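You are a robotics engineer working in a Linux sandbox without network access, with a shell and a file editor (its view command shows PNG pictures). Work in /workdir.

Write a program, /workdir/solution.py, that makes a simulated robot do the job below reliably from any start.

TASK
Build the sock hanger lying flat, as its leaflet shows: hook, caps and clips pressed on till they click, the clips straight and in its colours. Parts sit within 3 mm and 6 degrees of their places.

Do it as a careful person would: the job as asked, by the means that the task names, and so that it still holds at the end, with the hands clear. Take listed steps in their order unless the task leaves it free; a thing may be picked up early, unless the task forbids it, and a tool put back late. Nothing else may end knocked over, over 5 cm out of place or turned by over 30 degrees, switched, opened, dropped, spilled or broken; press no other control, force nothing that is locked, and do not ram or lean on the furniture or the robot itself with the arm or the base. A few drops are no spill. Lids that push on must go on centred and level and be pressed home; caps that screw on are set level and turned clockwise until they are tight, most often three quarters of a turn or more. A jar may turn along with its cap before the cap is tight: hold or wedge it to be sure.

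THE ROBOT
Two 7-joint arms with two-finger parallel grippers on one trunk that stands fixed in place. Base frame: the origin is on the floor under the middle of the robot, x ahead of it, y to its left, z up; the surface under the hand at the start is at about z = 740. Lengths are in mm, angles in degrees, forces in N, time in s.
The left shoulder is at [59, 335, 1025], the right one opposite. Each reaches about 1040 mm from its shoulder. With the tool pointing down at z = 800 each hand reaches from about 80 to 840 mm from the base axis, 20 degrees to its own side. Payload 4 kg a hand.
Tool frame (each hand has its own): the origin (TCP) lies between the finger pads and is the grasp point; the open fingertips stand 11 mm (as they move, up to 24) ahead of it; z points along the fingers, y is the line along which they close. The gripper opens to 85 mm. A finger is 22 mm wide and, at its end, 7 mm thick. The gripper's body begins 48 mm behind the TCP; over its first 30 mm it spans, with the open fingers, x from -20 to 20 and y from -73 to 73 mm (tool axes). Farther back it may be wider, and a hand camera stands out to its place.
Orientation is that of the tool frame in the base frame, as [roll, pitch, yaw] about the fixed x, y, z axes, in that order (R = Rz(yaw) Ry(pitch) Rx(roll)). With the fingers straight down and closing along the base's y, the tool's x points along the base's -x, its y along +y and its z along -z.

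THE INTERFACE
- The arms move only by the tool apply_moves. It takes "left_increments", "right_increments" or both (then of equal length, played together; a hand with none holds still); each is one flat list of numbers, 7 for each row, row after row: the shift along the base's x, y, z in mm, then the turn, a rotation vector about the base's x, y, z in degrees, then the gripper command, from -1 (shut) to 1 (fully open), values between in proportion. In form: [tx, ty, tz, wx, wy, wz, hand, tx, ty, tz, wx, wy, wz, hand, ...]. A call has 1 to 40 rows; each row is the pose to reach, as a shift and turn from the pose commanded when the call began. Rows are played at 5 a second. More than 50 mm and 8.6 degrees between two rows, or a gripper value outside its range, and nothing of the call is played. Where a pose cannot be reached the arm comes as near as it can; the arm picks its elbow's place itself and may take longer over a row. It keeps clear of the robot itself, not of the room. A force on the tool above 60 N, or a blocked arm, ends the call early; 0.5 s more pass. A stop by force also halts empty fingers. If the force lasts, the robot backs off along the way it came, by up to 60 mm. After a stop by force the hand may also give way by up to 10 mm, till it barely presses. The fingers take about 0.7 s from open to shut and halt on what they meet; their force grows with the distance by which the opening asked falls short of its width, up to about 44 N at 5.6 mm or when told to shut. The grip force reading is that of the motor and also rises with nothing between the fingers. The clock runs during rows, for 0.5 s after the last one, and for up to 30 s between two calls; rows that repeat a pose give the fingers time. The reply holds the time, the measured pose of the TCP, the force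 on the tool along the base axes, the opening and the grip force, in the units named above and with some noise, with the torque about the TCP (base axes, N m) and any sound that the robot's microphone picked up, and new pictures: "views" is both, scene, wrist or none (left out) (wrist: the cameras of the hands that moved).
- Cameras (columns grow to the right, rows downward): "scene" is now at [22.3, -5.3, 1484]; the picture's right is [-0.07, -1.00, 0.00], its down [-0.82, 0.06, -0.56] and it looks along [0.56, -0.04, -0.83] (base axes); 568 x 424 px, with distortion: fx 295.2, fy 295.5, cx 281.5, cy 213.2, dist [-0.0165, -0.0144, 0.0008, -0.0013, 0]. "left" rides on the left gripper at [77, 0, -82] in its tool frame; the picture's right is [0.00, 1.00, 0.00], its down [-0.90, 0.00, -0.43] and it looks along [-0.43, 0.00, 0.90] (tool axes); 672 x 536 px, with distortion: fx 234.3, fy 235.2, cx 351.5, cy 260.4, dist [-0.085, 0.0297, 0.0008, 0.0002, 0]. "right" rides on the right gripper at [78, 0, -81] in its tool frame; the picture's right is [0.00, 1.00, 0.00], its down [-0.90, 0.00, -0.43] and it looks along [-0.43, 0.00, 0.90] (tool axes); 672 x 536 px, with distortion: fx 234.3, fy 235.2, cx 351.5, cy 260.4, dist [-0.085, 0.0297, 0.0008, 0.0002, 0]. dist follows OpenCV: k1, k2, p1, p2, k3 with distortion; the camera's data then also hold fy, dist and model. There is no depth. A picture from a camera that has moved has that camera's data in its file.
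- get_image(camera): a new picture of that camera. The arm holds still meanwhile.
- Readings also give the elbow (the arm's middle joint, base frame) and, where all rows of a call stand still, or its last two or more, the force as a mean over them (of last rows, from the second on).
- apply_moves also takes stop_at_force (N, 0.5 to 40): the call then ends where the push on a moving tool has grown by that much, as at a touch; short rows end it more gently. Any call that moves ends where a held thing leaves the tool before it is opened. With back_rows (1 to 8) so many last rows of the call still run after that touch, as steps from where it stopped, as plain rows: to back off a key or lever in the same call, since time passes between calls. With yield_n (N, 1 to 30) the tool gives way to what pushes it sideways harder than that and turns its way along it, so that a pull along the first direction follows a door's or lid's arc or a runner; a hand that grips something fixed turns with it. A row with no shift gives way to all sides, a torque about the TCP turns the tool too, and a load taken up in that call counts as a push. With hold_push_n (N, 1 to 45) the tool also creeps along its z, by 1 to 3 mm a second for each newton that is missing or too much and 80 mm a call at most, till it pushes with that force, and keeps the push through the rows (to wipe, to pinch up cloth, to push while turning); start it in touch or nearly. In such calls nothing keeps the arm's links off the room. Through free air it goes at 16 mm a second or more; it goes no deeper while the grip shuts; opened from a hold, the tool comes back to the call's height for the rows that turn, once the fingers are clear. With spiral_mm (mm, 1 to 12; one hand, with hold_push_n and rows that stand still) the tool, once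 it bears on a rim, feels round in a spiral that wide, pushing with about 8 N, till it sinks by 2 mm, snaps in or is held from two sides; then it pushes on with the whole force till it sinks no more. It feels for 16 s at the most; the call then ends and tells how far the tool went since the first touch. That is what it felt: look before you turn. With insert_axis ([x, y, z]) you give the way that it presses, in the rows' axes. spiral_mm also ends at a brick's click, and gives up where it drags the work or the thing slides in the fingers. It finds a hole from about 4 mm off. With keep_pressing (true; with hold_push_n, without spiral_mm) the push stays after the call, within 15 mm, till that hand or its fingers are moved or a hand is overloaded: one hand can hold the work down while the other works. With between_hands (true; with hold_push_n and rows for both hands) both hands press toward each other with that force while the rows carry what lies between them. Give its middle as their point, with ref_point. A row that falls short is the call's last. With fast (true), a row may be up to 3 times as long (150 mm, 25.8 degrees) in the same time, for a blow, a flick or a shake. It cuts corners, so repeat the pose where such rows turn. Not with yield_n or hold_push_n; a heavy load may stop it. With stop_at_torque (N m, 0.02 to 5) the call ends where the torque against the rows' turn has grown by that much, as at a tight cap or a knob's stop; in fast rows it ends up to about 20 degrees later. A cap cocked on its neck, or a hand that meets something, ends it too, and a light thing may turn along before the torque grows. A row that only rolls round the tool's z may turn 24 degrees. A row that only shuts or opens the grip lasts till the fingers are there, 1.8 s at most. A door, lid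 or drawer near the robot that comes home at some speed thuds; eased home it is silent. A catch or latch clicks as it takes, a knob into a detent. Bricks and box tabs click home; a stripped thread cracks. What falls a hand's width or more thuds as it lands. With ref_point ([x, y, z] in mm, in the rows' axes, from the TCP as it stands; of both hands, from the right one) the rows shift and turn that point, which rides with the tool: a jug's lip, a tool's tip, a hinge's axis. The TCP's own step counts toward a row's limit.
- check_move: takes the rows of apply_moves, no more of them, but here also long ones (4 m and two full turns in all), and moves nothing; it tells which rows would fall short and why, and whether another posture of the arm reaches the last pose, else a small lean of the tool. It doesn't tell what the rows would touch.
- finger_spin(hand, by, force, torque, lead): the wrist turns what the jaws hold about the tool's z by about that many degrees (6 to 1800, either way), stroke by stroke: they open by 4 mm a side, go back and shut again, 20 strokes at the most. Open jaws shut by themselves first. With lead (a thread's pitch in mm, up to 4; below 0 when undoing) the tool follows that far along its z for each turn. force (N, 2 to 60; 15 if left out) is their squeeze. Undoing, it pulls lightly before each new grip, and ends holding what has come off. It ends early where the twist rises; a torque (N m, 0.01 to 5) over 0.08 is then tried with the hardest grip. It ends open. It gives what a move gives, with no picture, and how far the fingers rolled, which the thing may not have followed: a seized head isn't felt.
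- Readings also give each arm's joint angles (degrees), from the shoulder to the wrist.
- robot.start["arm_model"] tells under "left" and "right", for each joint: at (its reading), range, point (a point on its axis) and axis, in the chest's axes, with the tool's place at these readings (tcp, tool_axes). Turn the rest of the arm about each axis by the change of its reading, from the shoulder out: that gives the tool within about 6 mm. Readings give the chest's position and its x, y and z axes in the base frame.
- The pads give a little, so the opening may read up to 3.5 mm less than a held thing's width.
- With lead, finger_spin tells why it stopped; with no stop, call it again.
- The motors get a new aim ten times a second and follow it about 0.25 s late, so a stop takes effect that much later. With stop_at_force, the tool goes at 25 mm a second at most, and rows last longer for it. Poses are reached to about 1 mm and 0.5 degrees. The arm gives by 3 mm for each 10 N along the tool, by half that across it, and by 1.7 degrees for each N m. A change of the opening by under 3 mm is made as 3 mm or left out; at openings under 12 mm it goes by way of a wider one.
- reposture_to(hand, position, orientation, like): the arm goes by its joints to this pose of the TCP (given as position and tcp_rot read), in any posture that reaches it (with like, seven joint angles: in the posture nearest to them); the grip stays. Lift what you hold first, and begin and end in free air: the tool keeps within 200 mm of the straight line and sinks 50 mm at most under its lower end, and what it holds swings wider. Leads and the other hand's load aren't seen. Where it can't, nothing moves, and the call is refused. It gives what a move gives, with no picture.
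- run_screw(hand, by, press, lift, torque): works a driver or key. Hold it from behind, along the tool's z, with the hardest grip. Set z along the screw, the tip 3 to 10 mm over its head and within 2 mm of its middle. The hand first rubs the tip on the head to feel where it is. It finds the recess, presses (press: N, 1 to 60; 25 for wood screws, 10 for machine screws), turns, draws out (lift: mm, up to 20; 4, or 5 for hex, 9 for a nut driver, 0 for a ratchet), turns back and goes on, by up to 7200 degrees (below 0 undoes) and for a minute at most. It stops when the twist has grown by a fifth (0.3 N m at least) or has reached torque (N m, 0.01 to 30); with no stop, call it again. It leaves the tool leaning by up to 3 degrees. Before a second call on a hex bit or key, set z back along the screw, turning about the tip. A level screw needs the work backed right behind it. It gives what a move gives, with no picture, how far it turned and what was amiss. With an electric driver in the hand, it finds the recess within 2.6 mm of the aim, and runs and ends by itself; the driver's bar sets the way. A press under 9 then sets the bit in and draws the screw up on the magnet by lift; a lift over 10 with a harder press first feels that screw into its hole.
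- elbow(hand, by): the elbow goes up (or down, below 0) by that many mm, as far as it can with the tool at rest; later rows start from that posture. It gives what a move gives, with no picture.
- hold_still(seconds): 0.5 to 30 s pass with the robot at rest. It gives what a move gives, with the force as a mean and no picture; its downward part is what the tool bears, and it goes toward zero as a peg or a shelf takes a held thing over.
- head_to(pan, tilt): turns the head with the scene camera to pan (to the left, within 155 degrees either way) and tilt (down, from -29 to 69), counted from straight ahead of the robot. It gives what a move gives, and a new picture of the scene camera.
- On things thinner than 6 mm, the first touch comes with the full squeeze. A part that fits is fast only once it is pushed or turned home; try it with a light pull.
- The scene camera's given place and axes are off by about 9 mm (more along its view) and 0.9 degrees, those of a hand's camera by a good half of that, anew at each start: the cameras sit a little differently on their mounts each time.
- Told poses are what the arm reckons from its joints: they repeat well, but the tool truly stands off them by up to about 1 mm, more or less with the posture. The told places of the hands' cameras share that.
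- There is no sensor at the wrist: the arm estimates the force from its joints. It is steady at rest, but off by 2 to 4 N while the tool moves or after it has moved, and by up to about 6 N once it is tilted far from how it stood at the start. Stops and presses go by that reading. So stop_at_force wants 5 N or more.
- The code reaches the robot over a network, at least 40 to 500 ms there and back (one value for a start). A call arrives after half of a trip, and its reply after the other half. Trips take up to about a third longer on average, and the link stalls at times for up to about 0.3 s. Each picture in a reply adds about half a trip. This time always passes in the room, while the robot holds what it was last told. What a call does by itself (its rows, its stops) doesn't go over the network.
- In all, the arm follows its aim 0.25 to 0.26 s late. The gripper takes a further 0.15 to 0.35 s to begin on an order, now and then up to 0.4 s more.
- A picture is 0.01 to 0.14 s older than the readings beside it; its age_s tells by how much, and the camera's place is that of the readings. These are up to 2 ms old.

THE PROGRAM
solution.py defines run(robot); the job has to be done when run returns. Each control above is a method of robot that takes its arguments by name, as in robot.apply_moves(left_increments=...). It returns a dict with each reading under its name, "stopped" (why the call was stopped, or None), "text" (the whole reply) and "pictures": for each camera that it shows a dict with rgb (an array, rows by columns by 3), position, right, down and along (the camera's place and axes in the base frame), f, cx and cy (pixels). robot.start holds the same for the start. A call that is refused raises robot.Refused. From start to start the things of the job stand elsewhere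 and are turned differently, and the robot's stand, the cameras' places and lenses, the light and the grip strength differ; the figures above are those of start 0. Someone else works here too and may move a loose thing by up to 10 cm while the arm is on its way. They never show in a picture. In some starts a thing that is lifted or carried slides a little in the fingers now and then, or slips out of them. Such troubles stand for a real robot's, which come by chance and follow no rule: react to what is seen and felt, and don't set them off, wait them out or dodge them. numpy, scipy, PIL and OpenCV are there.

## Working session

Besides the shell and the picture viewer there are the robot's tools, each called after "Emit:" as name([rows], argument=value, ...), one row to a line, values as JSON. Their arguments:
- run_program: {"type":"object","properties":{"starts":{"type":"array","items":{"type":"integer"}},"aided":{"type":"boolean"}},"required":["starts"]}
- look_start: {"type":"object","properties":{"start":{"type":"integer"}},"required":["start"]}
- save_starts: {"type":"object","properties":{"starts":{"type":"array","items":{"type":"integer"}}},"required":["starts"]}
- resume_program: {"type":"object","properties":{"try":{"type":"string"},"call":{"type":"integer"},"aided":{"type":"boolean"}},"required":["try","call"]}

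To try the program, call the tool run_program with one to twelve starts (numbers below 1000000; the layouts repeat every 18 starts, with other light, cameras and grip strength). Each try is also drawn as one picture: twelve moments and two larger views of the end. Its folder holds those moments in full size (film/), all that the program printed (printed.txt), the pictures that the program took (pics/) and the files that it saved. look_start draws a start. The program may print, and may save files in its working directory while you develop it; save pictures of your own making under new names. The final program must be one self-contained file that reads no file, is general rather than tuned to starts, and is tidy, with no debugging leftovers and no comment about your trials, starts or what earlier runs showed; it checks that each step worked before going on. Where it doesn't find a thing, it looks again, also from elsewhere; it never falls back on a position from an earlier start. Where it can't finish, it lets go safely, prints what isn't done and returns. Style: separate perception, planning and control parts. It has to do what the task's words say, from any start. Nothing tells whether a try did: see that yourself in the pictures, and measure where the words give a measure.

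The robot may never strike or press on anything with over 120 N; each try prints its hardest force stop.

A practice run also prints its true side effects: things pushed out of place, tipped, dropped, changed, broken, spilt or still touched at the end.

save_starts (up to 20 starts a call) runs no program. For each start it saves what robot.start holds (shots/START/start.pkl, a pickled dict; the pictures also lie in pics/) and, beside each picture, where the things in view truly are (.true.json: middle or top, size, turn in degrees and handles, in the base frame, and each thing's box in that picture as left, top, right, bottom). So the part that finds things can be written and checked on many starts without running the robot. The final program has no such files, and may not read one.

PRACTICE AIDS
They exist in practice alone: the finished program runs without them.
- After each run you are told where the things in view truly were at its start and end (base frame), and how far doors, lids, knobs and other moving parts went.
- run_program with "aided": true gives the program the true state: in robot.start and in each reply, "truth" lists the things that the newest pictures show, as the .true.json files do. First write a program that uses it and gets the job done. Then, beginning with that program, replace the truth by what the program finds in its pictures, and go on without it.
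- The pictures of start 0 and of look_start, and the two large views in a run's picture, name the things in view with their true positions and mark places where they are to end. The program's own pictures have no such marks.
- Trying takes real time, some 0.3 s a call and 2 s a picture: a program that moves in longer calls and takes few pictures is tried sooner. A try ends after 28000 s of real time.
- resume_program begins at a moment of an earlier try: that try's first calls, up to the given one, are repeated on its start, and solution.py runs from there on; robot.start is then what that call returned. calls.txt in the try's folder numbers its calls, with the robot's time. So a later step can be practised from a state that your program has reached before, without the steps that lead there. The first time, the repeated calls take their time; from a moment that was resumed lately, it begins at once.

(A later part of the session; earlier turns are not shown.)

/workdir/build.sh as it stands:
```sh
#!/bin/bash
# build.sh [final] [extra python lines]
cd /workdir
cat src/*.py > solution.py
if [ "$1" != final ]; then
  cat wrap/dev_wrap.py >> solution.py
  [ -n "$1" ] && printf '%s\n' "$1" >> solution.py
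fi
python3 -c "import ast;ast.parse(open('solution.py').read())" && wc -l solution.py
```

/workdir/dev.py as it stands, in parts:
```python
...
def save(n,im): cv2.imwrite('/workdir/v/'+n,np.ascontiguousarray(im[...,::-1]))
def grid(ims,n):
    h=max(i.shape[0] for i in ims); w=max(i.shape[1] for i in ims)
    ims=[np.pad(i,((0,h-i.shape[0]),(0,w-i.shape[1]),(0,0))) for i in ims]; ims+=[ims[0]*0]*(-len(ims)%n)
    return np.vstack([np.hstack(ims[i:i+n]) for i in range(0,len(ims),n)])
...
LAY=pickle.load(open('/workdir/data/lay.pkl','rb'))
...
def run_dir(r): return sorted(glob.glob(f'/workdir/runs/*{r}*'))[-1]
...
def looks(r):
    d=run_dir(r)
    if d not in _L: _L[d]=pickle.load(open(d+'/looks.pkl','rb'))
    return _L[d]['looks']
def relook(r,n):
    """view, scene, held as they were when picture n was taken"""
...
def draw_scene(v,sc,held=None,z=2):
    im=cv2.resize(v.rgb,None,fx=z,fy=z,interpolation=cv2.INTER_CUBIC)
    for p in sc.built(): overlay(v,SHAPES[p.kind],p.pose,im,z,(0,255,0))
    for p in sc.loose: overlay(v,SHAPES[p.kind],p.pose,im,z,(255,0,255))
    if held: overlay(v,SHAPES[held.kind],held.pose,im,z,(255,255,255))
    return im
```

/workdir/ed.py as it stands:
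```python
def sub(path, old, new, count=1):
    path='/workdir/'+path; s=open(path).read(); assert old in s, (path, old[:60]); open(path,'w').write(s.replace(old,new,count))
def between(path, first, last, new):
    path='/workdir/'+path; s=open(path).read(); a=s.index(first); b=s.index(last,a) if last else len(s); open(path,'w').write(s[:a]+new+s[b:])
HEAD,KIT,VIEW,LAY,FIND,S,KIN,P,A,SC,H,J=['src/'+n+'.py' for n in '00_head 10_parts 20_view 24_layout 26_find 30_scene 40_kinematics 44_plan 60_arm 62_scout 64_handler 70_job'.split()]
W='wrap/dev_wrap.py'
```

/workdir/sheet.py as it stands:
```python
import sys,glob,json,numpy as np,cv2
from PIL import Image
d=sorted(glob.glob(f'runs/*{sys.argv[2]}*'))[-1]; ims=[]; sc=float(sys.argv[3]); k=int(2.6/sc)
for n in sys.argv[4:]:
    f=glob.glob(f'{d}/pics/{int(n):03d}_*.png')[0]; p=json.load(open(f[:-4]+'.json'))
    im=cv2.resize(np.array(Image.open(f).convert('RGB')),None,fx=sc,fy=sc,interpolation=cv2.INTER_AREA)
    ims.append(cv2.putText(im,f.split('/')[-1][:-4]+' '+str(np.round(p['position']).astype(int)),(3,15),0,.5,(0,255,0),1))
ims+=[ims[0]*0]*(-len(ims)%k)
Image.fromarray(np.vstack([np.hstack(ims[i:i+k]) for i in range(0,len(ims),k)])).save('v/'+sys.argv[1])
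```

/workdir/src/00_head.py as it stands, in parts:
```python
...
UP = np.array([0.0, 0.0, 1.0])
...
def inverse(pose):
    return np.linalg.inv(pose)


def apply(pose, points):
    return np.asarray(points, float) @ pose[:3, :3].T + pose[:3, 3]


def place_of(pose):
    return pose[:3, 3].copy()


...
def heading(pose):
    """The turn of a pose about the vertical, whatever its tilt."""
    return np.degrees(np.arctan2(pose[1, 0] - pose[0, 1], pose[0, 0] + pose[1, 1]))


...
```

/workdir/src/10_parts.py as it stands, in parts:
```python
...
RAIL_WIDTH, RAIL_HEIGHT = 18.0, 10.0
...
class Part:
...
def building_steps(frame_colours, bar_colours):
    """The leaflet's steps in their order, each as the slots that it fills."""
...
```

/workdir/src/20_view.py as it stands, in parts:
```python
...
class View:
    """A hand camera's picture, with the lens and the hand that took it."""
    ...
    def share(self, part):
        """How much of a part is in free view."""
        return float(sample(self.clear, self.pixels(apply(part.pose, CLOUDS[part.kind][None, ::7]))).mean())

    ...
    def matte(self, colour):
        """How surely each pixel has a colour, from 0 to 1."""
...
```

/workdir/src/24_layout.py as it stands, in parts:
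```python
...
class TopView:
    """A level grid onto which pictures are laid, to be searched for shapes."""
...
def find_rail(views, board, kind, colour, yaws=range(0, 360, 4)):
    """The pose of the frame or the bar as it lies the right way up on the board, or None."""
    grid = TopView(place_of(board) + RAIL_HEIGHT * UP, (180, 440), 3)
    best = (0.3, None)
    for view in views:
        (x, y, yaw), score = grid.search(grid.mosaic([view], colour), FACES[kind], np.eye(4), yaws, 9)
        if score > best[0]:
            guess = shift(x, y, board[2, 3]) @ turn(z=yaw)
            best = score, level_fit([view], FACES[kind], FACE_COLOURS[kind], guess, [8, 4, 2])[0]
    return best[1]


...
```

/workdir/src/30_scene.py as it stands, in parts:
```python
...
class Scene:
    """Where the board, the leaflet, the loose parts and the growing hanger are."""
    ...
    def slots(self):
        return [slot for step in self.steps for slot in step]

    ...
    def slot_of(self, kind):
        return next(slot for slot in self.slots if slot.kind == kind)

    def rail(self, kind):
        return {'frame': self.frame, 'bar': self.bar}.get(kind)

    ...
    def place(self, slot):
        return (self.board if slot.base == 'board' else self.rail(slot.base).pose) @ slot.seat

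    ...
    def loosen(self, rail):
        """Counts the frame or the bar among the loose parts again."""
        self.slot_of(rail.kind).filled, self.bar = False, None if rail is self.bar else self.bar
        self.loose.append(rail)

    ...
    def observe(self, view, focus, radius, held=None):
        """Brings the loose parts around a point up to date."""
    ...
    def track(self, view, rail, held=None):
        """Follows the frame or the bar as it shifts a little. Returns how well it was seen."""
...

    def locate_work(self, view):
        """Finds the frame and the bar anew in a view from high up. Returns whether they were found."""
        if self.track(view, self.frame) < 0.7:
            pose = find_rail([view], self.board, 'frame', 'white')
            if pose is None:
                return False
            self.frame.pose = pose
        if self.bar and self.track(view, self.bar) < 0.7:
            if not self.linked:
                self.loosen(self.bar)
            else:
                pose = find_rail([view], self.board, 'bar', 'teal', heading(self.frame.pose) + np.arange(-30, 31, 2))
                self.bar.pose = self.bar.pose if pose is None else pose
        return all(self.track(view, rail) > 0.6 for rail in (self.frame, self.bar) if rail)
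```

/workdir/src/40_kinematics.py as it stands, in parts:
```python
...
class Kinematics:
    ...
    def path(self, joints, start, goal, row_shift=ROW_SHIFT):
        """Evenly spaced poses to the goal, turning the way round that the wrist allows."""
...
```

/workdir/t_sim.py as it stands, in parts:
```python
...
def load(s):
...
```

View /workdir/v/a.png

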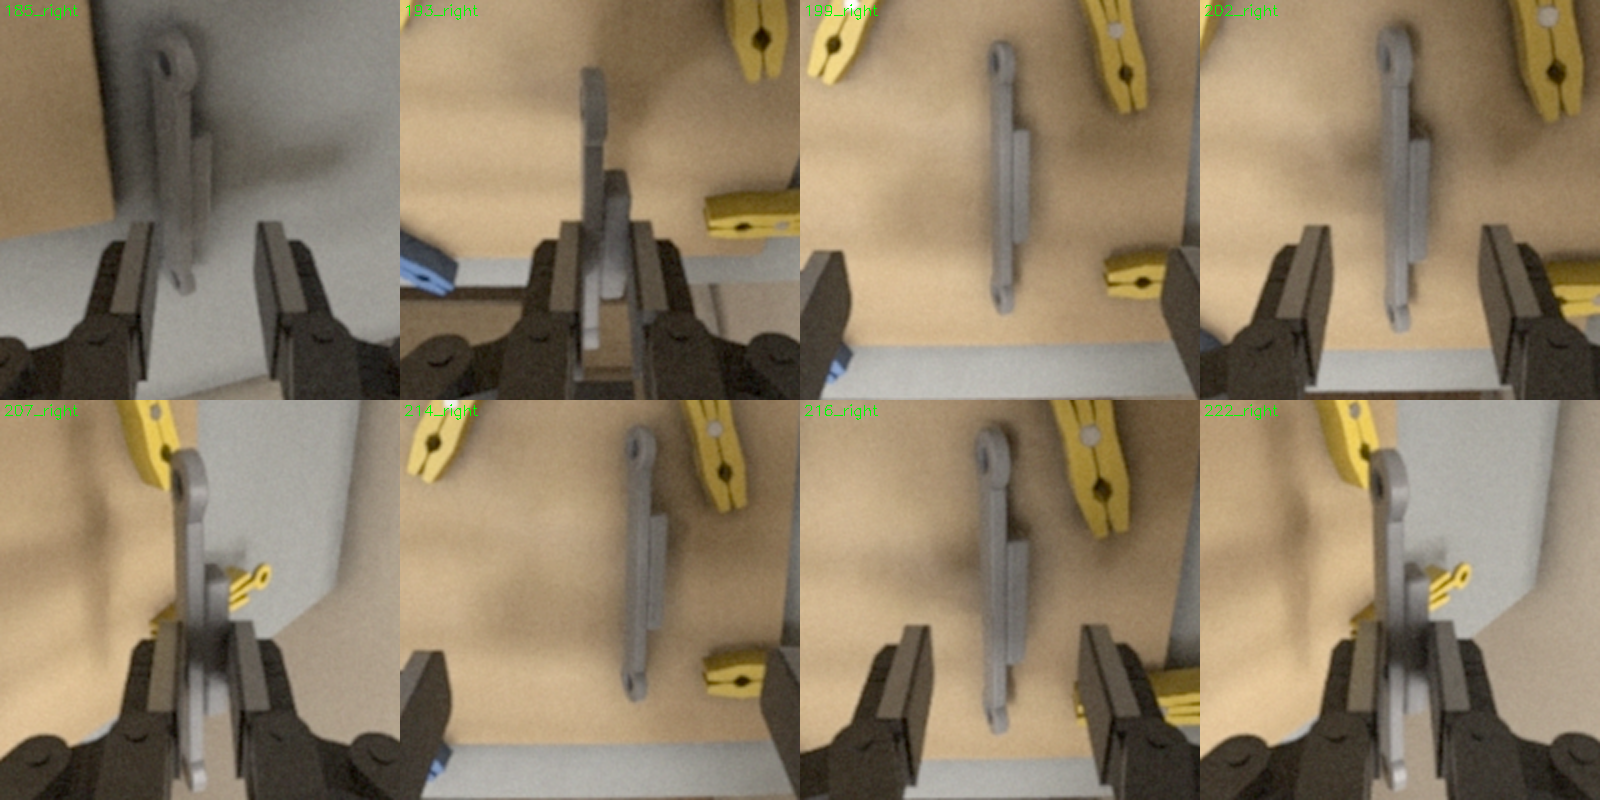

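```bash
cd /workdir && cat runs/079_start182/printed.txt | head -12; python3 - <<'EOF'
import glob,json,numpy as np
d='runs/079_start182'
fs=sorted((f for f in glob.glob(d+'/pics/*.png') if not f.split('/')[-1].startswith('000')),key=lambda f:int(f.split('/')[-1].split('_')[0]))
calls=[l.split() for l in open(d+'/calls.txt')]
gi=[c for c in calls if c[3]=='get_image']
m={c[0]:f for c,f in zip(gi,fs)}
for c in calls:
    if 630<int(c[0])<690:
        f=m.get(c[0]); print(*c, f.split('/')[-1]+str(np.round(json.load(open(f[:-4]+'.json'))['position'])) if f else '')
EOF
python3 sheet.py a.png 079_start182 0.85 718 730 737 739 741 743
```

```text
Trouble: the blue clip has slipped out of the fingers
Trouble: the yellow clip has slipped out of the fingers
Trouble: the pin for the bar's clip 2 wasn't found
Trouble: the yellow clip has slipped out of the fingers
Trouble: the work can't be found
Trouble: the work can't be found
Trouble: the work can't be found
Trouble: the work can't be found
Trouble: the work can't be found
Trouble: the work can't be found
Trouble: the work can't be found
Trouble: the work can't be found
631 984.2 s apply_moves 
632 986.0 s apply_moves 
633 987.8 s apply_moves 
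634 987.9 s get_image 688_left.png[606. 455. 934.]
635 989.9 s apply_moves 
636 990.0 s get_image 690_left.png[633. 458. 897.]
637 992.3 s apply_moves 
638 993.5 s apply_moves 
639 995.3 s apply_moves 
640 998.6 s apply_moves 
641 998.7 s get_image 695_left.png[520. 102. 894.]
642 999.8 s apply_moves 
643 1000.9 s apply_moves 
644 1003.3 s apply_moves 
645 1004.5 s apply_moves 
646 1006.7 s apply_moves 
647 1008.9 s apply_moves 
648 1010.2 s apply_moves 
649 1012.0 s apply_moves 
650 1013.8 s apply_moves 
651 1013.9 s get_image 705_left.png[538. 102. 912.]
652 1015.9 s apply_moves 
653 1018.5 s reposture_to 
654 1022.0 s apply_moves 
655 1022.1 s get_image 709_right.png[ 567. -368.  930.]
656 1024.3 s apply_moves 
657 1024.4 s get_image 711_right.png[ 564. -337.  890.]
658 1026.5 s apply_moves 
659 1028.1 s apply_moves 
660 1030.2 s apply_moves 
661 1033.6 s apply_moves 
662 1033.7 s get_image 717_right.png[ 564. -204.  895.]
663 1034.9 s apply_moves 
664 1036.9 s apply_moves 
665 1038.1 s apply_moves 
666 1039.9 s apply_moves 
667 1041.7 s apply_moves 
668 1041.8 s get_image 723_right.png[ 512. -205.  933.]
669 1044.0 s apply_moves 
670 1044.1 s get_image 725_right.png[ 555. -205.  886.]
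671 1046.2 s apply_moves 
672 1047.6 s apply_moves 
673 1049.5 s apply_moves 
674 1051.9 s apply_moves 
675 1052.0 s get_image 730_right.png[536.   9. 884.]
676 1053.2 s apply_moves 
677 1054.2 s apply_moves 
678 1054.8 s apply_moves 
679 1055.7 s apply_moves 
680 1056.9 s apply_moves 
681 1058.5 s apply_moves 
682 1058.6 s get_image 737_right.png[ 601.   34. 1035.]
683 1060.6 s apply_moves 
684 1060.7 s get_image 739_right.png[ 602.   59. 1094.]
685 1063.4 s apply_moves 
686 1063.5 s get_image 741_right.png[ 602.   10. 1094.]
687 1064.9 s apply_moves 
688 1067.5 s apply_moves 
689 1069.4 s reposture_to Traceback (most recent call last):
  File "/workdir/sheet.py", line 5, in <module>
    f=glob.glob(f'{d}/pics/{int(n):03d}_*.png')[0]; p=json.load(open(f[:-4]+'.json'))
      ~~~~~~~~~~~~~~~~~~~~~~~~~~~~~~~~~~~~~~~~~^^^
IndexError: list index out of range
```

```bash
cd /workdir && python3 sheet.py a.png 079_start182 0.85 705 717 725 730 737 741
```

```text
(no output)
```

View /workdir/v/a.png

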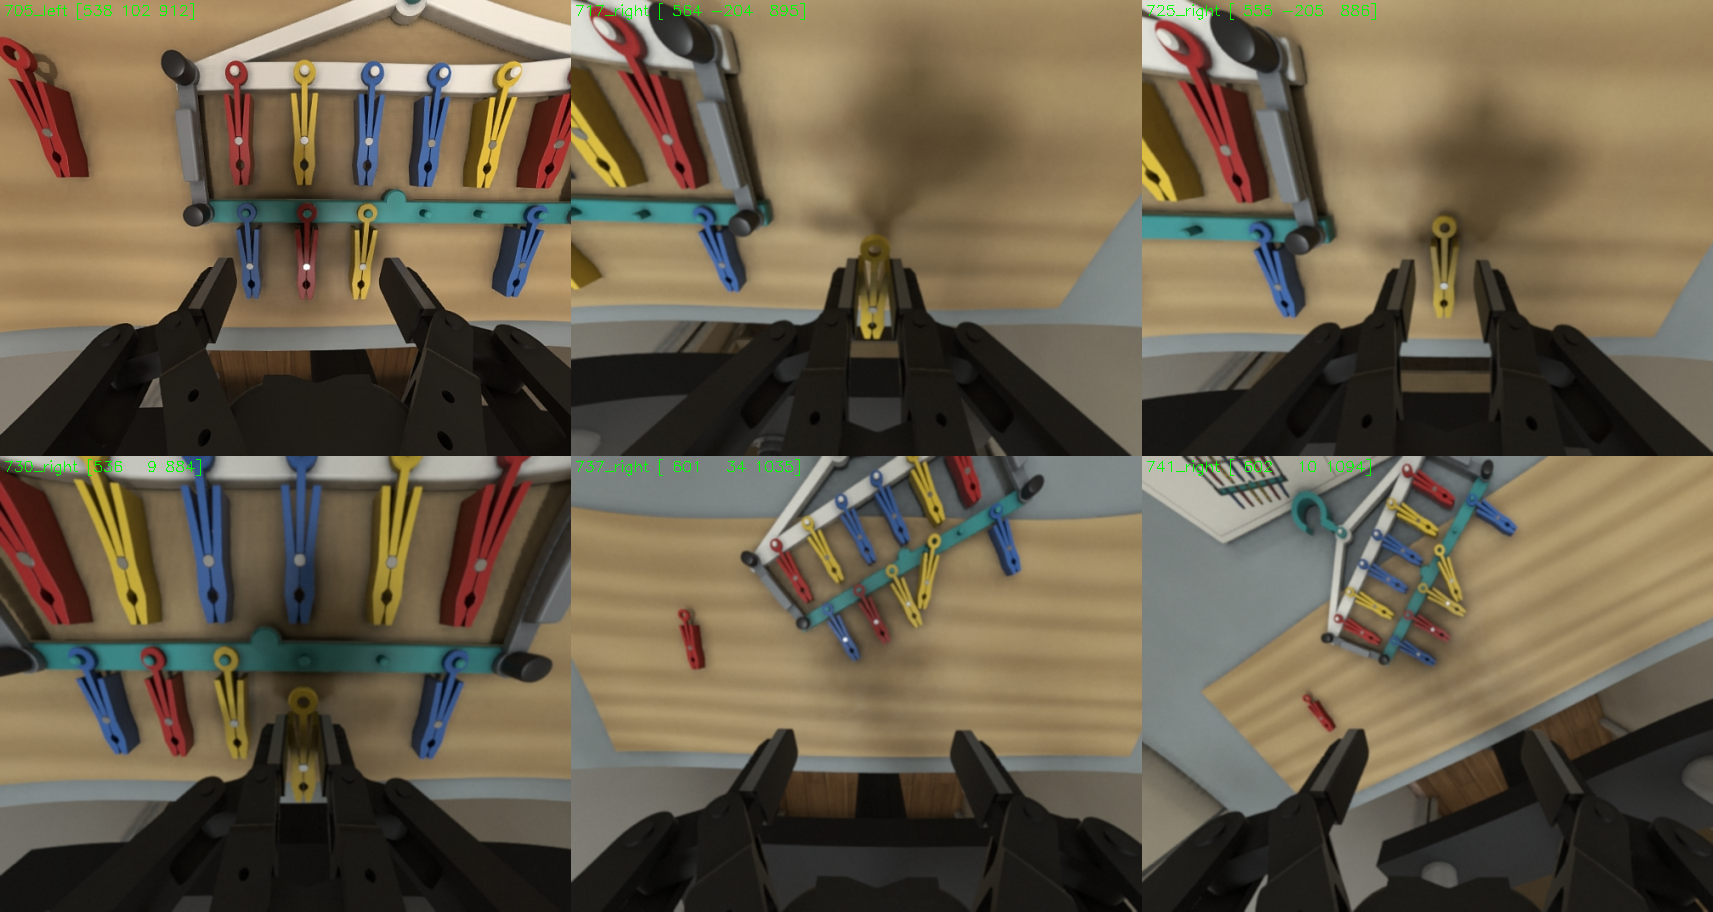

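```bash
cd /workdir && cp -r src src_bak8 && ./build.sh 'MOST_TROUBLES = 14; MOST_STEPS = 1' && ls tx && cat src/40_kinematics.py | sed -n 95,244p
```

```text
2944 solution.py
elbow.py
faults.py
hook.py
mem.py
old_holds.py
phantom.py
ramp.py
short.py
still.py
swivel.py
tillhook.py
                break
        return None

    def path(self, joints, start, goal, row_shift=ROW_SHIFT):
        """Evenly spaced poses to the goal, turning the way round that the wrist allows."""
        yaws = [heading(pose @ DOWN) for pose in (start, goal)]
        tilts = [rotation_vector(turn(z=-yaw) @ pose @ DOWN) for yaw, pose in zip(yaws, (start, goal))]
        reaches = [apply(pose, WRIST_IN_TOOL) - self.shoulder for pose in (start, goal)]
        swing = wrap(np.degrees(np.arctan2(reaches[1][1], reaches[1][0]) - np.arctan2(reaches[0][1], reaches[0][0])))
        sense = -np.sign(self.axes[6] @ self.tool[:3, 2])
        spin = wrap(yaws[1] - yaws[0])
        if abs(spin) > 20:
            spin = min((spin - 360, spin, spin + 360), key=lambda s: abs(joints[6] + sense * (s - swing)))
        travel = goal[:3, 3] - start[:3, 3]
        count = int(np.ceil(max(1, np.linalg.norm(travel) / row_shift,
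                                (abs(spin) + np.linalg.norm(tilts[1] - tilts[0])) / ROW_TURN)))
        return [shift(*(start[:3, 3] + s * travel)) @ turn(z=yaws[0] + s * spin)
                @ turn(*(tilts[0] + s * (tilts[1] - tilts[0]))) @ DOWN for s in np.arange(1, count + 1) / count]

    def with_elbow_up(self, joints, goal):
        """The joints after going to a goal with the elbow at its highest."""
        for pose in self.path(joints, self.forward(joints)[0], goal):
            joints = self.with_swivel(self.follow(joints, pose), 0)
        return joints

    def rehearse(self, joints, goals, room, spare=False):
        """The joints after passing through the goals, or None if a limit or the room is in the way."""
        pose = self.forward(joints)[0]
        low = np.minimum(self.low + spare * JOINT_SPARE, joints - 2)
        high = np.maximum(self.high - spare * JOINT_SPARE, joints + 2)
        least = min(4.0 * spare, self.clearance(joints, room) - 2)
        least_play = min(LEAST_SHOULDER_PLAY + 4.0 * spare, shoulder_play(joints) - 5)
        for goal in goals:
            for pose in self.path(joints, pose, goal):
                joints = self.follow(joints, pose)
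                if joints is None or np.any(joints < low) or np.any(joints > high):
                    return None
                if shoulder_play(joints) < least_play or self.clearance(joints, room) < least:
                    return None
        return joints

    def clearance(self, joints, room):
        pose, points, _ = self.forward(joints)
        balls = np.vstack([np.c_[apply(pose, HAND_BALLS[:, :3]), HAND_BALLS[:, 3]],
                           np.c_[[(points[3] + points[5]) / 2, points[3]], [ELBOW_RADIUS] * 2],
                           np.c_[apply(pose, room.load), np.zeros(len(room.load))]])
        return room.clearance(balls[:, :3], balls[:, 3])


@dataclass
class Room:
    """What an arm has to keep clear of: the walls at the table's sides, the trunk, the other hand and the leaflet."""
    middle: float = 0.0
    half_width: float = 500.0
    leaflet: np.ndarray = None  # the middle of its lower edge; x points to its back, y along the edge
    leaflet_width: float = TABLE_WIDTH
    other_hand: np.ndarray = None
    load: np.ndarray = field(default_factory=lambda: np.zeros((0, 3)))  # points of a held part, in the tool frame

    def clearance(self, centres, radii):
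        gaps = self.half_width - np.abs(centres[:, 1] - self.middle)
        gaps = np.minimum(gaps, np.hypot(*centres[:, :2].T) - TRUNK_RADIUS)
        if self.other_hand is not None:
            apart = centres - self.other_hand
            gaps = np.minimum(gaps, np.linalg.norm(np.c_[apart[:, :2], np.minimum(apart[:, 2], 0)], axis=1) - 110)
        if self.leaflet is not None:
            x, y, z = apply(inverse(self.leaflet), centres).T
            lean = np.radians(LEAFLET_LEAN)
            outside = np.array([z * np.sin(lean) - x * np.cos(lean), np.abs(y) - self.leaflet_width / 2,
                                z - LEAFLET_HEIGHT * np.cos(lean)])
            gaps = np.minimum(gaps, np.linalg.norm(np.maximum(outside, 0), axis=0))
        return float((gaps - radii).min() - 6)


class Reach:
    """Finds the ways by which one arm gets to poses."""
    SWING_HEIGHT = 880.0  # the elbow is swung only with the hand this high
    LONGEST, EASY = 718.0, (460.0, 650.0)  # distances from the shoulder to the wrist

    def __init__(self, kinematics, side):
        self.kinematics, self.outward = kinematics, 1 if side == 'left' else -1
        self.room, self.known = Room(), {}
        self.neutral = shift(500, 260 * self.outward, self.SWING_HEIGHT) @ tool_axes(0, 0)
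        joints = kinematics.with_elbow_up(kinematics.zero, self.neutral)
        self.postures = [kinematics.with_swivel(joints, swivel) for swivel in (0, 15, -15)]

    @property
    def parking(self):
        """Where the hand waits while the other works."""
        aside = min(400, self.outward * self.room.middle + self.room.half_width - 140)
        return shift(250, self.outward * aside, 1000) @ tool_axes(0, 0)

    def set_room(self, **changes):
        self.room, self.known = replace(self.room, **changes), {}

    def stretch(self, wrists):
        return np.linalg.norm(wrists - self.kinematics.shoulder, axis=-1)

    def strain(self, wrists):
        """How far wrist places lie outside the easy range."""
        stretch = self.stretch(wrists)
        return np.maximum(0, np.maximum(self.EASY[0] - stretch, stretch - self.EASY[1]))

    def allows(self, pose, rise=50.0):
        """Whether the hand can come down to a pose from above."""
        if self.stretch(apply(pose, WRIST_IN_TOOL)) > self.LONGEST:
            return False
        key = (*np.round(pose[:3, 3] / 3), *np.round(pose[:3, :3] * 40).ravel(), rise)
            way = [shift(z=rise) @ pose, pose]
            ends = (self.kinematics.rehearse(joints, way, self.room, spare=True) for joints in self.postures)
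            self.known[key] = any(end is not None for end in ends)

    def route(self, joints, goals, then, load):
        """Legs to the goals, from which the arm can then go on, or None.

        A leg is a list of poses, and the joints to which the elbow is swung before it or None.
        """
        kinematics, room = self.kinematics, replace(self.room, load=load)

        def onward(joints, legs, swivels):
            for swivel in swivels:
                start = joints if swivel is None else kinematics.with_swivel(joints, swivel)
                if start is None or kinematics.clearance(start, room) < min(0, kinematics.clearance(joints, room)):
                    continue
                end = kinematics.rehearse(start, legs[0] + (then if len(legs) == 1 else []), room)
                if end is None or swivel is None and len(legs) == 1 and abs(kinematics.swivel(end)) > 30:
                    continue
                swings = (0, 15, -15, 30, -30) if end[1] > LEAST_SHOULDER_BEND else ()
                rest = onward(end, legs[1:], (None, *swings)) if len(legs) > 1 else []
                if rest is not None:
                    return [(None if swivel is None else start, legs[0])] + rest
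            return None

        pose = kinematics.forward(np.r_[joints[:6], np.clip(joints[6], -EASY_WRIST_TURN, EASY_WRIST_TURN)])[0]
        high = at_height(pose, max(pose[2, 3], self.SWING_HEIGHT))
        for legs in ([goals], [[high], goals], [[self.neutral], goals], [[high], [self.neutral], goals]):
            route = onward(joints, legs, [None])
            if route:
                return route
        return None

    def viewpoints(self, point, gap, yaw, pitch, roll=0.0, ray=-27.0):
        """Poses from which the camera sees a point from that far, along a ray that many degrees off the fingers."""
        outward = np.r_[(point - self.kinematics.shoulder)[:2], 0]
        for lean in (0, 10, -10, 20, -20, 30):
            axes = turn(*np.cross(outward, UP) * lean / np.linalg.norm(outward)) @ tool_axes(yaw, pitch, roll)
            sight = CAMERA_IN_TOOL + gap * np.array([np.sin(np.radians(ray)), 0, np.cos(np.radians(ray))])
            yield shift(*(point - apply(axes, sight))) @ axes
```

Emit:
run_program(starts=[182,185])

```text
start 182: the program ran to its end; ended at 102 s after 49 calls; force stops 0; side effects: none; picture: runs/081_start182/film.png
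truly, at the start (base frame, mm): white hanger frame middle [615.0, 35.0, 760.0], turned -90.0 degrees; teal hanger bar middle [429.0, 35.0, 760.0], turned -90.0 degrees; grey hanger link middle [711.0, 188.0, 755.0], turned -14.0 degrees; grey hanger link middle [815.0, -351.0, 746.0], turned -5.0 degrees; teal hanger hook middle [629.0, -239.0, 756.0], turned 13.0 degrees; black press cap middle [641.0, 290.0, 755.0], turned 59.0 degrees; black press cap middle [607.0, 302.0, 755.0], turned -156.0 degrees; black press cap middle [672.0, -116.0, 755.0], turned -80.0 degrees; black press cap middle [758.0, -257.0, 746.0], turned -96.0 degrees; red hanger clip middle [439.0, 369.0, 756.0], turned 169.0 degrees; yellow hanger clip middle [396.0, -184.0, 756.0], turned 110.0 degrees; blue hanger clip middle [436.0, 258.0, 756.0], turned -98.0 degrees; blue hanger clip middle [504.0, -11.0, 756.0], turned 67.0 degrees; yellow hanger clip middle [564.0, -408.0, 755.0], turned 1.0 degrees; red hanger clip middle [567.0, 484.0, 754.0], turned -129.0 degrees; blue hanger clip middle [520.0, -298.0, 756.0], turned 176.0 degrees
truly, at the end (base frame, mm): white hanger frame middle [615.0, 35.0, 760.0], turned -90.0 degrees; teal hanger bar middle [429.0, 35.0, 760.0], turned -90.0 degrees; grey hanger link middle [711.0, 188.0, 755.0], turned -14.0 degrees; grey hanger link middle [815.0, -351.0, 746.0], turned -5.0 degrees; teal hanger hook middle [629.0, -239.0, 756.0], turned 13.0 degrees; black press cap middle [641.0, 290.0, 755.0], turned 59.0 degrees; black press cap middle [607.0, 302.0, 755.0], turned -156.0 degrees; black press cap middle [672.0, -116.0, 755.0], turned -80.0 degrees; black press cap middle [758.0, -257.0, 746.0], turned -96.0 degrees; red hanger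 clip middle [439.0, 369.0, 756.0], turned 169.0 degrees; yellow hanger clip middle [396.0, -184.0, 756.0], turned 110.0 degrees; blue hanger clip middle [436.0, 258.0, 756.0], turned -98.0 degrees; blue hanger clip middle [504.0, -11.0, 756.0], turned 67.0 degrees; yellow hanger clip middle [564.0, -408.0, 755.0], turned 1.0 degrees; red hanger clip middle [567.0, 484.0, 754.0], turned -129.0 degrees; blue hanger clip middle [520.0, -298.0, 756.0], turned 176.0 degrees
Stopped: the job makes no headway
Not done: the frame, the hook, the bar, the left link, the right link, the frame's left cap, the frame's right cap, the bar's left cap, the bar's right cap, the frame's clip 1, the frame's clip 2, the frame's clip 3, the frame's clip 4, the frame's clip 5, the frame's clip 6, the bar's clip 1, the bar's clip 2, the bar's clip 3, the bar's clip 4, the bar's clip 5, the bar's clip 6

start 185: the program ran to its end; ended at 115 s after 49 calls; force stops 0; side effects: none; picture: runs/081_start185/film.png
truly, at the start (base frame, mm): white hanger frame middle [715.0, -65.0, 760.0], turned -90.0 degrees; teal hanger bar middle [529.0, -65.0, 760.0], turned -90.0 degrees; grey hanger link middle [728.0, 356.0, 755.0], turned 84.0 degrees; grey hanger link middle [854.0, -494.0, 748.0], turned 1.0 degrees; teal hanger hook middle [765.0, -315.0, 756.0], turned -90.0 degrees; black press cap middle [817.0, 60.0, 755.0], turned -173.0 degrees; black press cap middle [857.0, 241.0, 746.0], turned 101.0 degrees; black press cap middle [858.0, -234.0, 746.0], turned 110.0 degrees; black press cap middle [730.0, -390.0, 755.0], turned -90.0 degrees; red hanger clip middle [618.0, 107.0, 756.0], turned -180.0 degrees; yellow hanger clip middle [642.0, -464.0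, 756.0], turned -74.0 degrees; blue hanger clip middle [559.0, 304.0, 756.0], turned -9.0 degrees; blue hanger clip middle [663.0, -318.0, 756.0], turned -98.0 degrees; yellow hanger clip middle [531.0, -510.0, 756.0], turned -178.0 degrees; red hanger clip middle [694.0, 285.0, 756.0], turned -60.0 degrees; blue hanger clip middle [514.0, -323.0, 756.0], turned -48.0 degrees
truly, at the end (base frame, mm): white hanger frame middle [715.0, -65.0, 760.0], turned -90.0 degrees; teal hanger bar middle [529.0, -65.0, 760.0], turned -90.0 degrees; grey hanger link middle [728.0, 356.0, 755.0], turned 84.0 degrees; grey hanger link middle [854.0, -494.0, 748.0], turned 1.0 degrees; teal hanger hook middle [765.0, -315.0, 756.0], turned -90.0 degrees; black press cap middle [817.0, 60.0, 755.0], turned -173.0 degrees; black press cap middle [857.0, 241.0, 746.0], turned 101.0 degrees; black press cap middle [858.0, -234.0, 746.0], turned 110.0 degrees; black press cap middle [730.0, -390.0, 755.0], turned -90.0 degrees; red hanger clip middle [618.0, 107.0, 756.0], turned -180.0 degrees; yellow hanger clip middle [642.0, -464.0, 756.0], turned -74.0 degrees; blue hanger clip middle [559.0, 304.0, 756.0], turned -9.0 degrees; blue hanger clip middle [663.0, -318.0, 756.0], turned -98.0 degrees; yellow hanger clip middle [531.0, -510.0, 756.0], turned -178.0 degrees; red hanger clip middle [694.0, 285.0, 756.0], turned -60.0 degrees; blue hanger clip middle [514.0, -323.0, 756.0], turned -48.0 degrees
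Stopped: the job makes no headway
Not done: the frame, the hook, the bar, the left link, the right link, the frame's left cap, the frame's right cap, the bar's left cap, the bar's right cap, the frame's clip 1, the frame's clip 2, the frame's clip 3, the frame's clip 4, the frame's clip 5, the frame's clip 6, the bar's clip 1, the bar's clip 2, the bar's clip 3, the bar's clip 4, the bar's clip 5, the bar's clip 6
```

```bash
cd /workdir && cat >> dev.py <<'EOF'
TOOL_IN_CAM={}
def final_view(run,calrun,n):
    """a picture of a run without log, with the calibration of another run on the same start"""
    f=glob.glob(f'{run_dir(run)}/pics/{n:03d}_*.png')[0][:-4]; side=f.split('_')[-1]
    L=[l for l in looks(calrun) if l['side']==side][-1]; v0=relook(calrun,L['n'])[0]
    p=json.load(open(f+'.json')); p['rgb']=np.array(Image.open(f+'.png').convert('RGB'))
    v=View(p,v0.camera,np.eye(4),85); v.tool=v.told@inverse(v0.told)@v0.tool; v.number=n; return v
EOF
cat > t_182.py <<'EOF'
from dev import *
def scene182():
    sc=relook('081_start182',looks('081_start182')[-1]['n'])[1]
    for s in sc.slots: s.filled=s.name not in ("the bar's clip 4","the bar's clip 5")
    sc.frame.pose=sc.place(sc.slots[0]); sc.bar=Part('bar','teal',sc.place(sc.slot_of('bar'))); sc.loose=[]
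    return sc
if __name__=='__main__':
  ims=[]
  for n in (737,739,741):
    sc=scene182(); v=final_view('079_start182','081_start182',n)
    print(n,sc.board[:3,3],sc.leaflet[:3,3],heading(sc.leaflet),sc.track(v,sc.frame))
    p=find_rail([v],sc.board,'frame','white'); print(None if p is None else (p[:3,3],heading(p)))
    print(sc.locate_work(v))
    ims+=[draw_scene(v,sc,z=1),np.uint8(np.dstack([v.matte('white'),v.matte('teal'),v.matte('coloured').clip(0,1)])*255)]
  save('a.png',cv2.resize(grid(ims[::2]+ims[1::2],3),None,fx=.8,fy=.8,interpolation=cv2.INTER_AREA))
EOF
python3 t_182.py
```

```text
737 [559.87  35.33 749.09] [845.57  39.82 740.09] -10.013767476278586 0.1028689506721508
None
False
739 [559.87  35.33 749.09] [845.57  39.82 740.09] -10.013767476278586 0.12853919766354835
None
False
741 [559.87  35.33 749.09] [845.57  39.82 740.09] -10.013767476278586 0.1067616164687364
None
False
```

View /workdir/v/a.png

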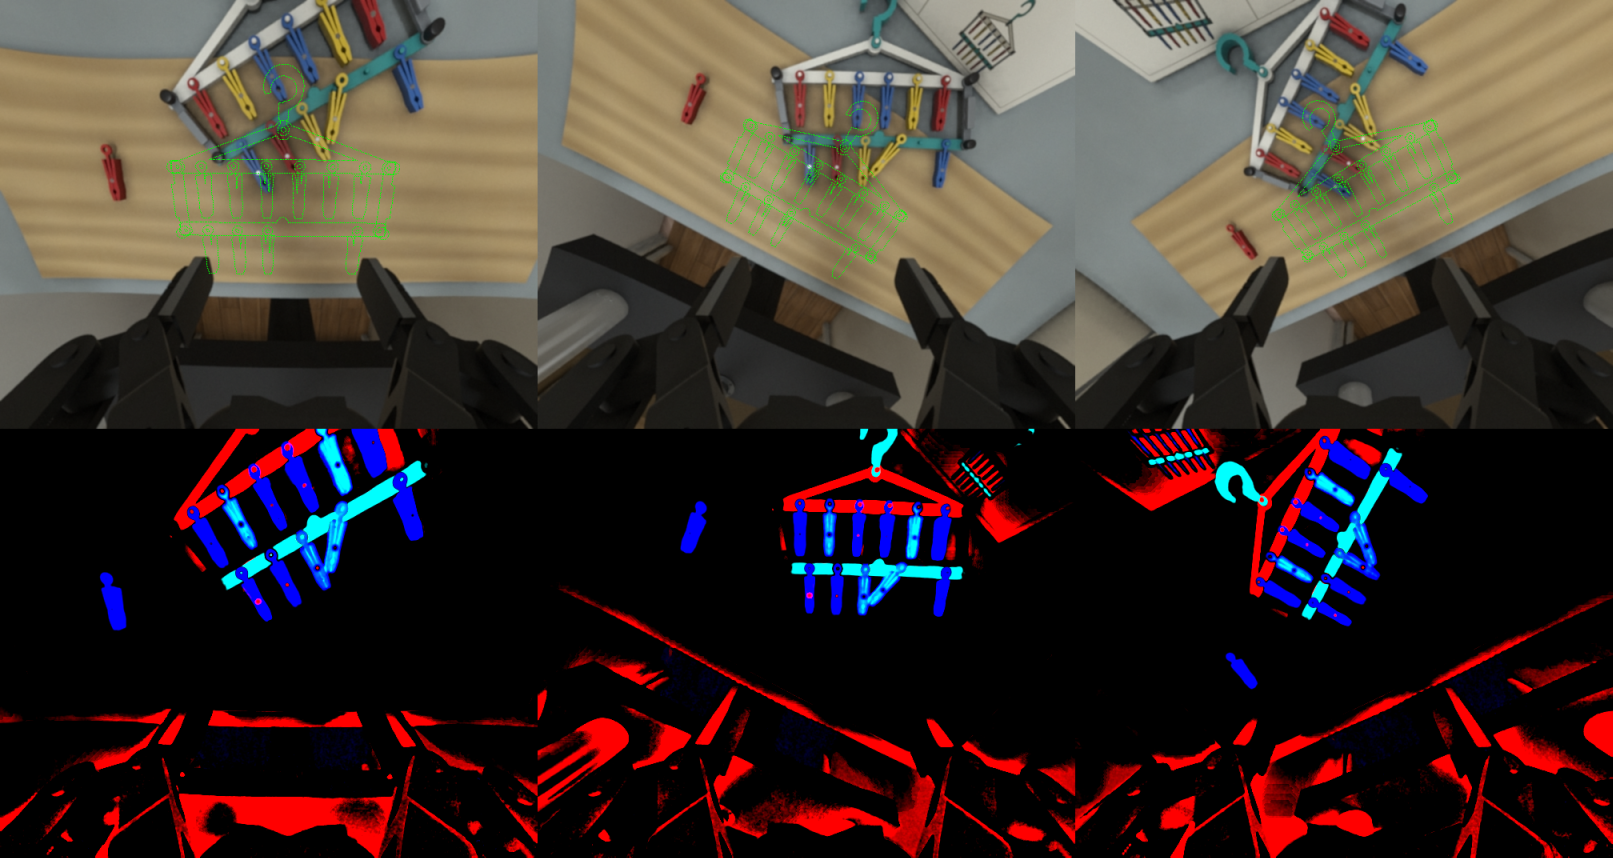

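```bash
cd /workdir && cat > /tmp/e1.py <<'EOF'
import sys; sys.path.insert(0,'/workdir')
from ed import *
sub(LAY,'''    """The pose of the frame or the bar as it lies the right way up on the board, or None."""
    grid = TopView(place_of(board) + RAIL_HEIGHT * UP, (180, 440), 3)
''','''    """The pose of the frame or the bar as it lies the right way up on or by the board, or None."""
    grid = TopView(apply(board, [60, 0, RAIL_HEIGHT]), (260, 570), 3)
''')
between(S,'    def locate_work(self, view):',None,'''    def locate(self, view, rail, yaws):
        """Finds the frame or the bar anew in a view from high up. Returns whether it was found."""
        last = rail.pose
        found = self.track(view, rail)
        if found > 0.7:
            return True
        for pose in (find_rail([view], self.board, rail.kind, rail.colour, yaws), last):
            if pose is not None:
                rail.pose = pose
                if view.share(rail) > 0.5 and self.track(view, rail) > 0.6:
                    return True
        return False

    def locate_work(self, view):
        """Finds the frame and the bar. A bar that has strayed before it was linked counts as loose again."""
        if not self.locate(view, self.frame, range(0, 360, 4)):
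            return False
        if self.bar and not self.linked and self.track(view, self.bar) < 0.7:
            self.loosen(self.bar)
        return not self.bar or self.locate(view, self.bar, heading(self.frame.pose) + np.arange(-30, 31, 2))
''')
EOF
python3 /tmp/e1.py; cat > t_182.py <<'EOF'
from dev import *
def scene182():
    sc=relook('081_start182',looks('081_start182')[-1]['n'])[1]
    sc.steps=building_steps('red yellow blue blue yellow red'.split(),'blue red yellow yellow red blue'.split())
    for s in sc.slots: s.filled=s.name not in ("the bar's clip 4","the bar's clip 5")
    sc.frame.pose=sc.place(sc.slots[0]); sc.bar=Part('bar','teal',sc.place(sc.slot_of('bar'))); sc.loose=[]
    return sc
if __name__=='__main__':
  ims=[]
  _t=Scene.track
  def t(self,v,r,held=None):
    f=_t(self,v,r,held); print('   track',r.kind,round(f,2),r.pose[:3,3],round(heading(r.pose),1),round(v.share(r),2)); return f
  Scene.track=t
  for n in (737,739,741):
    sc=scene182(); v=final_view('079_start182','081_start182',n)
    t0=time.time(); print(n,sc.locate_work(v),time.time()-t0)
    sc.observe(v,apply(sc.frame.pose,[-40,0,0]),240); print([(p.name,p.rest,p.middle,p.slot and p.slot.name) for p in sc.loose])
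    ims+=[draw_scene(v,sc,z=2)[:600,200:1344]]
  save('a.png',cv2.resize(grid(ims,2),None,fx=.75,fy=.75,interpolation=cv2.INTER_AREA))
EOF
python3 t_182.py
```

```text
   track frame 0.1 [589.87  35.33 749.09] -0.0 1.0
   track frame 0.91 [750.83  50.74 749.09] 29.2 0.55
   track bar 0.09 [653.3   35.32 749.09] -0.0 1.0
   track bar 0.9 [675.45  -9.06 749.09] 29.4 1.0
737 True 0.5203721523284912
[('yellow clip', 0, array([654.05, -30.57, 761.68]), None)]
   track frame 0.13 [589.87  35.33 749.09] -0.0 1.0
   track frame 0.95 [750.96  51.98 749.09] 29.4 1.0
   track bar 0.08 [653.5   35.32 749.09] -0.0 1.0
   track bar 0.9 [675.57  -8.84 749.09] 29.4 1.0
739 True 0.5261454582214355
[('yellow clip', 0, array([654.08, -29.87, 761.61]), None)]
   track frame 0.11 [589.87  35.33 749.09] -0.0 1.0
   track frame 0.97 [750.84  51.46 749.09] 29.1 0.93
   track bar 0.06 [653.35  35.32 749.09] -0.0 1.0
   track bar 0.91 [675.48  -9.36 749.09] 29.4 1.0
741 True 0.513669490814209
[('yellow clip', 0, array([654.04, -30.1 , 761.66]), None)]
```

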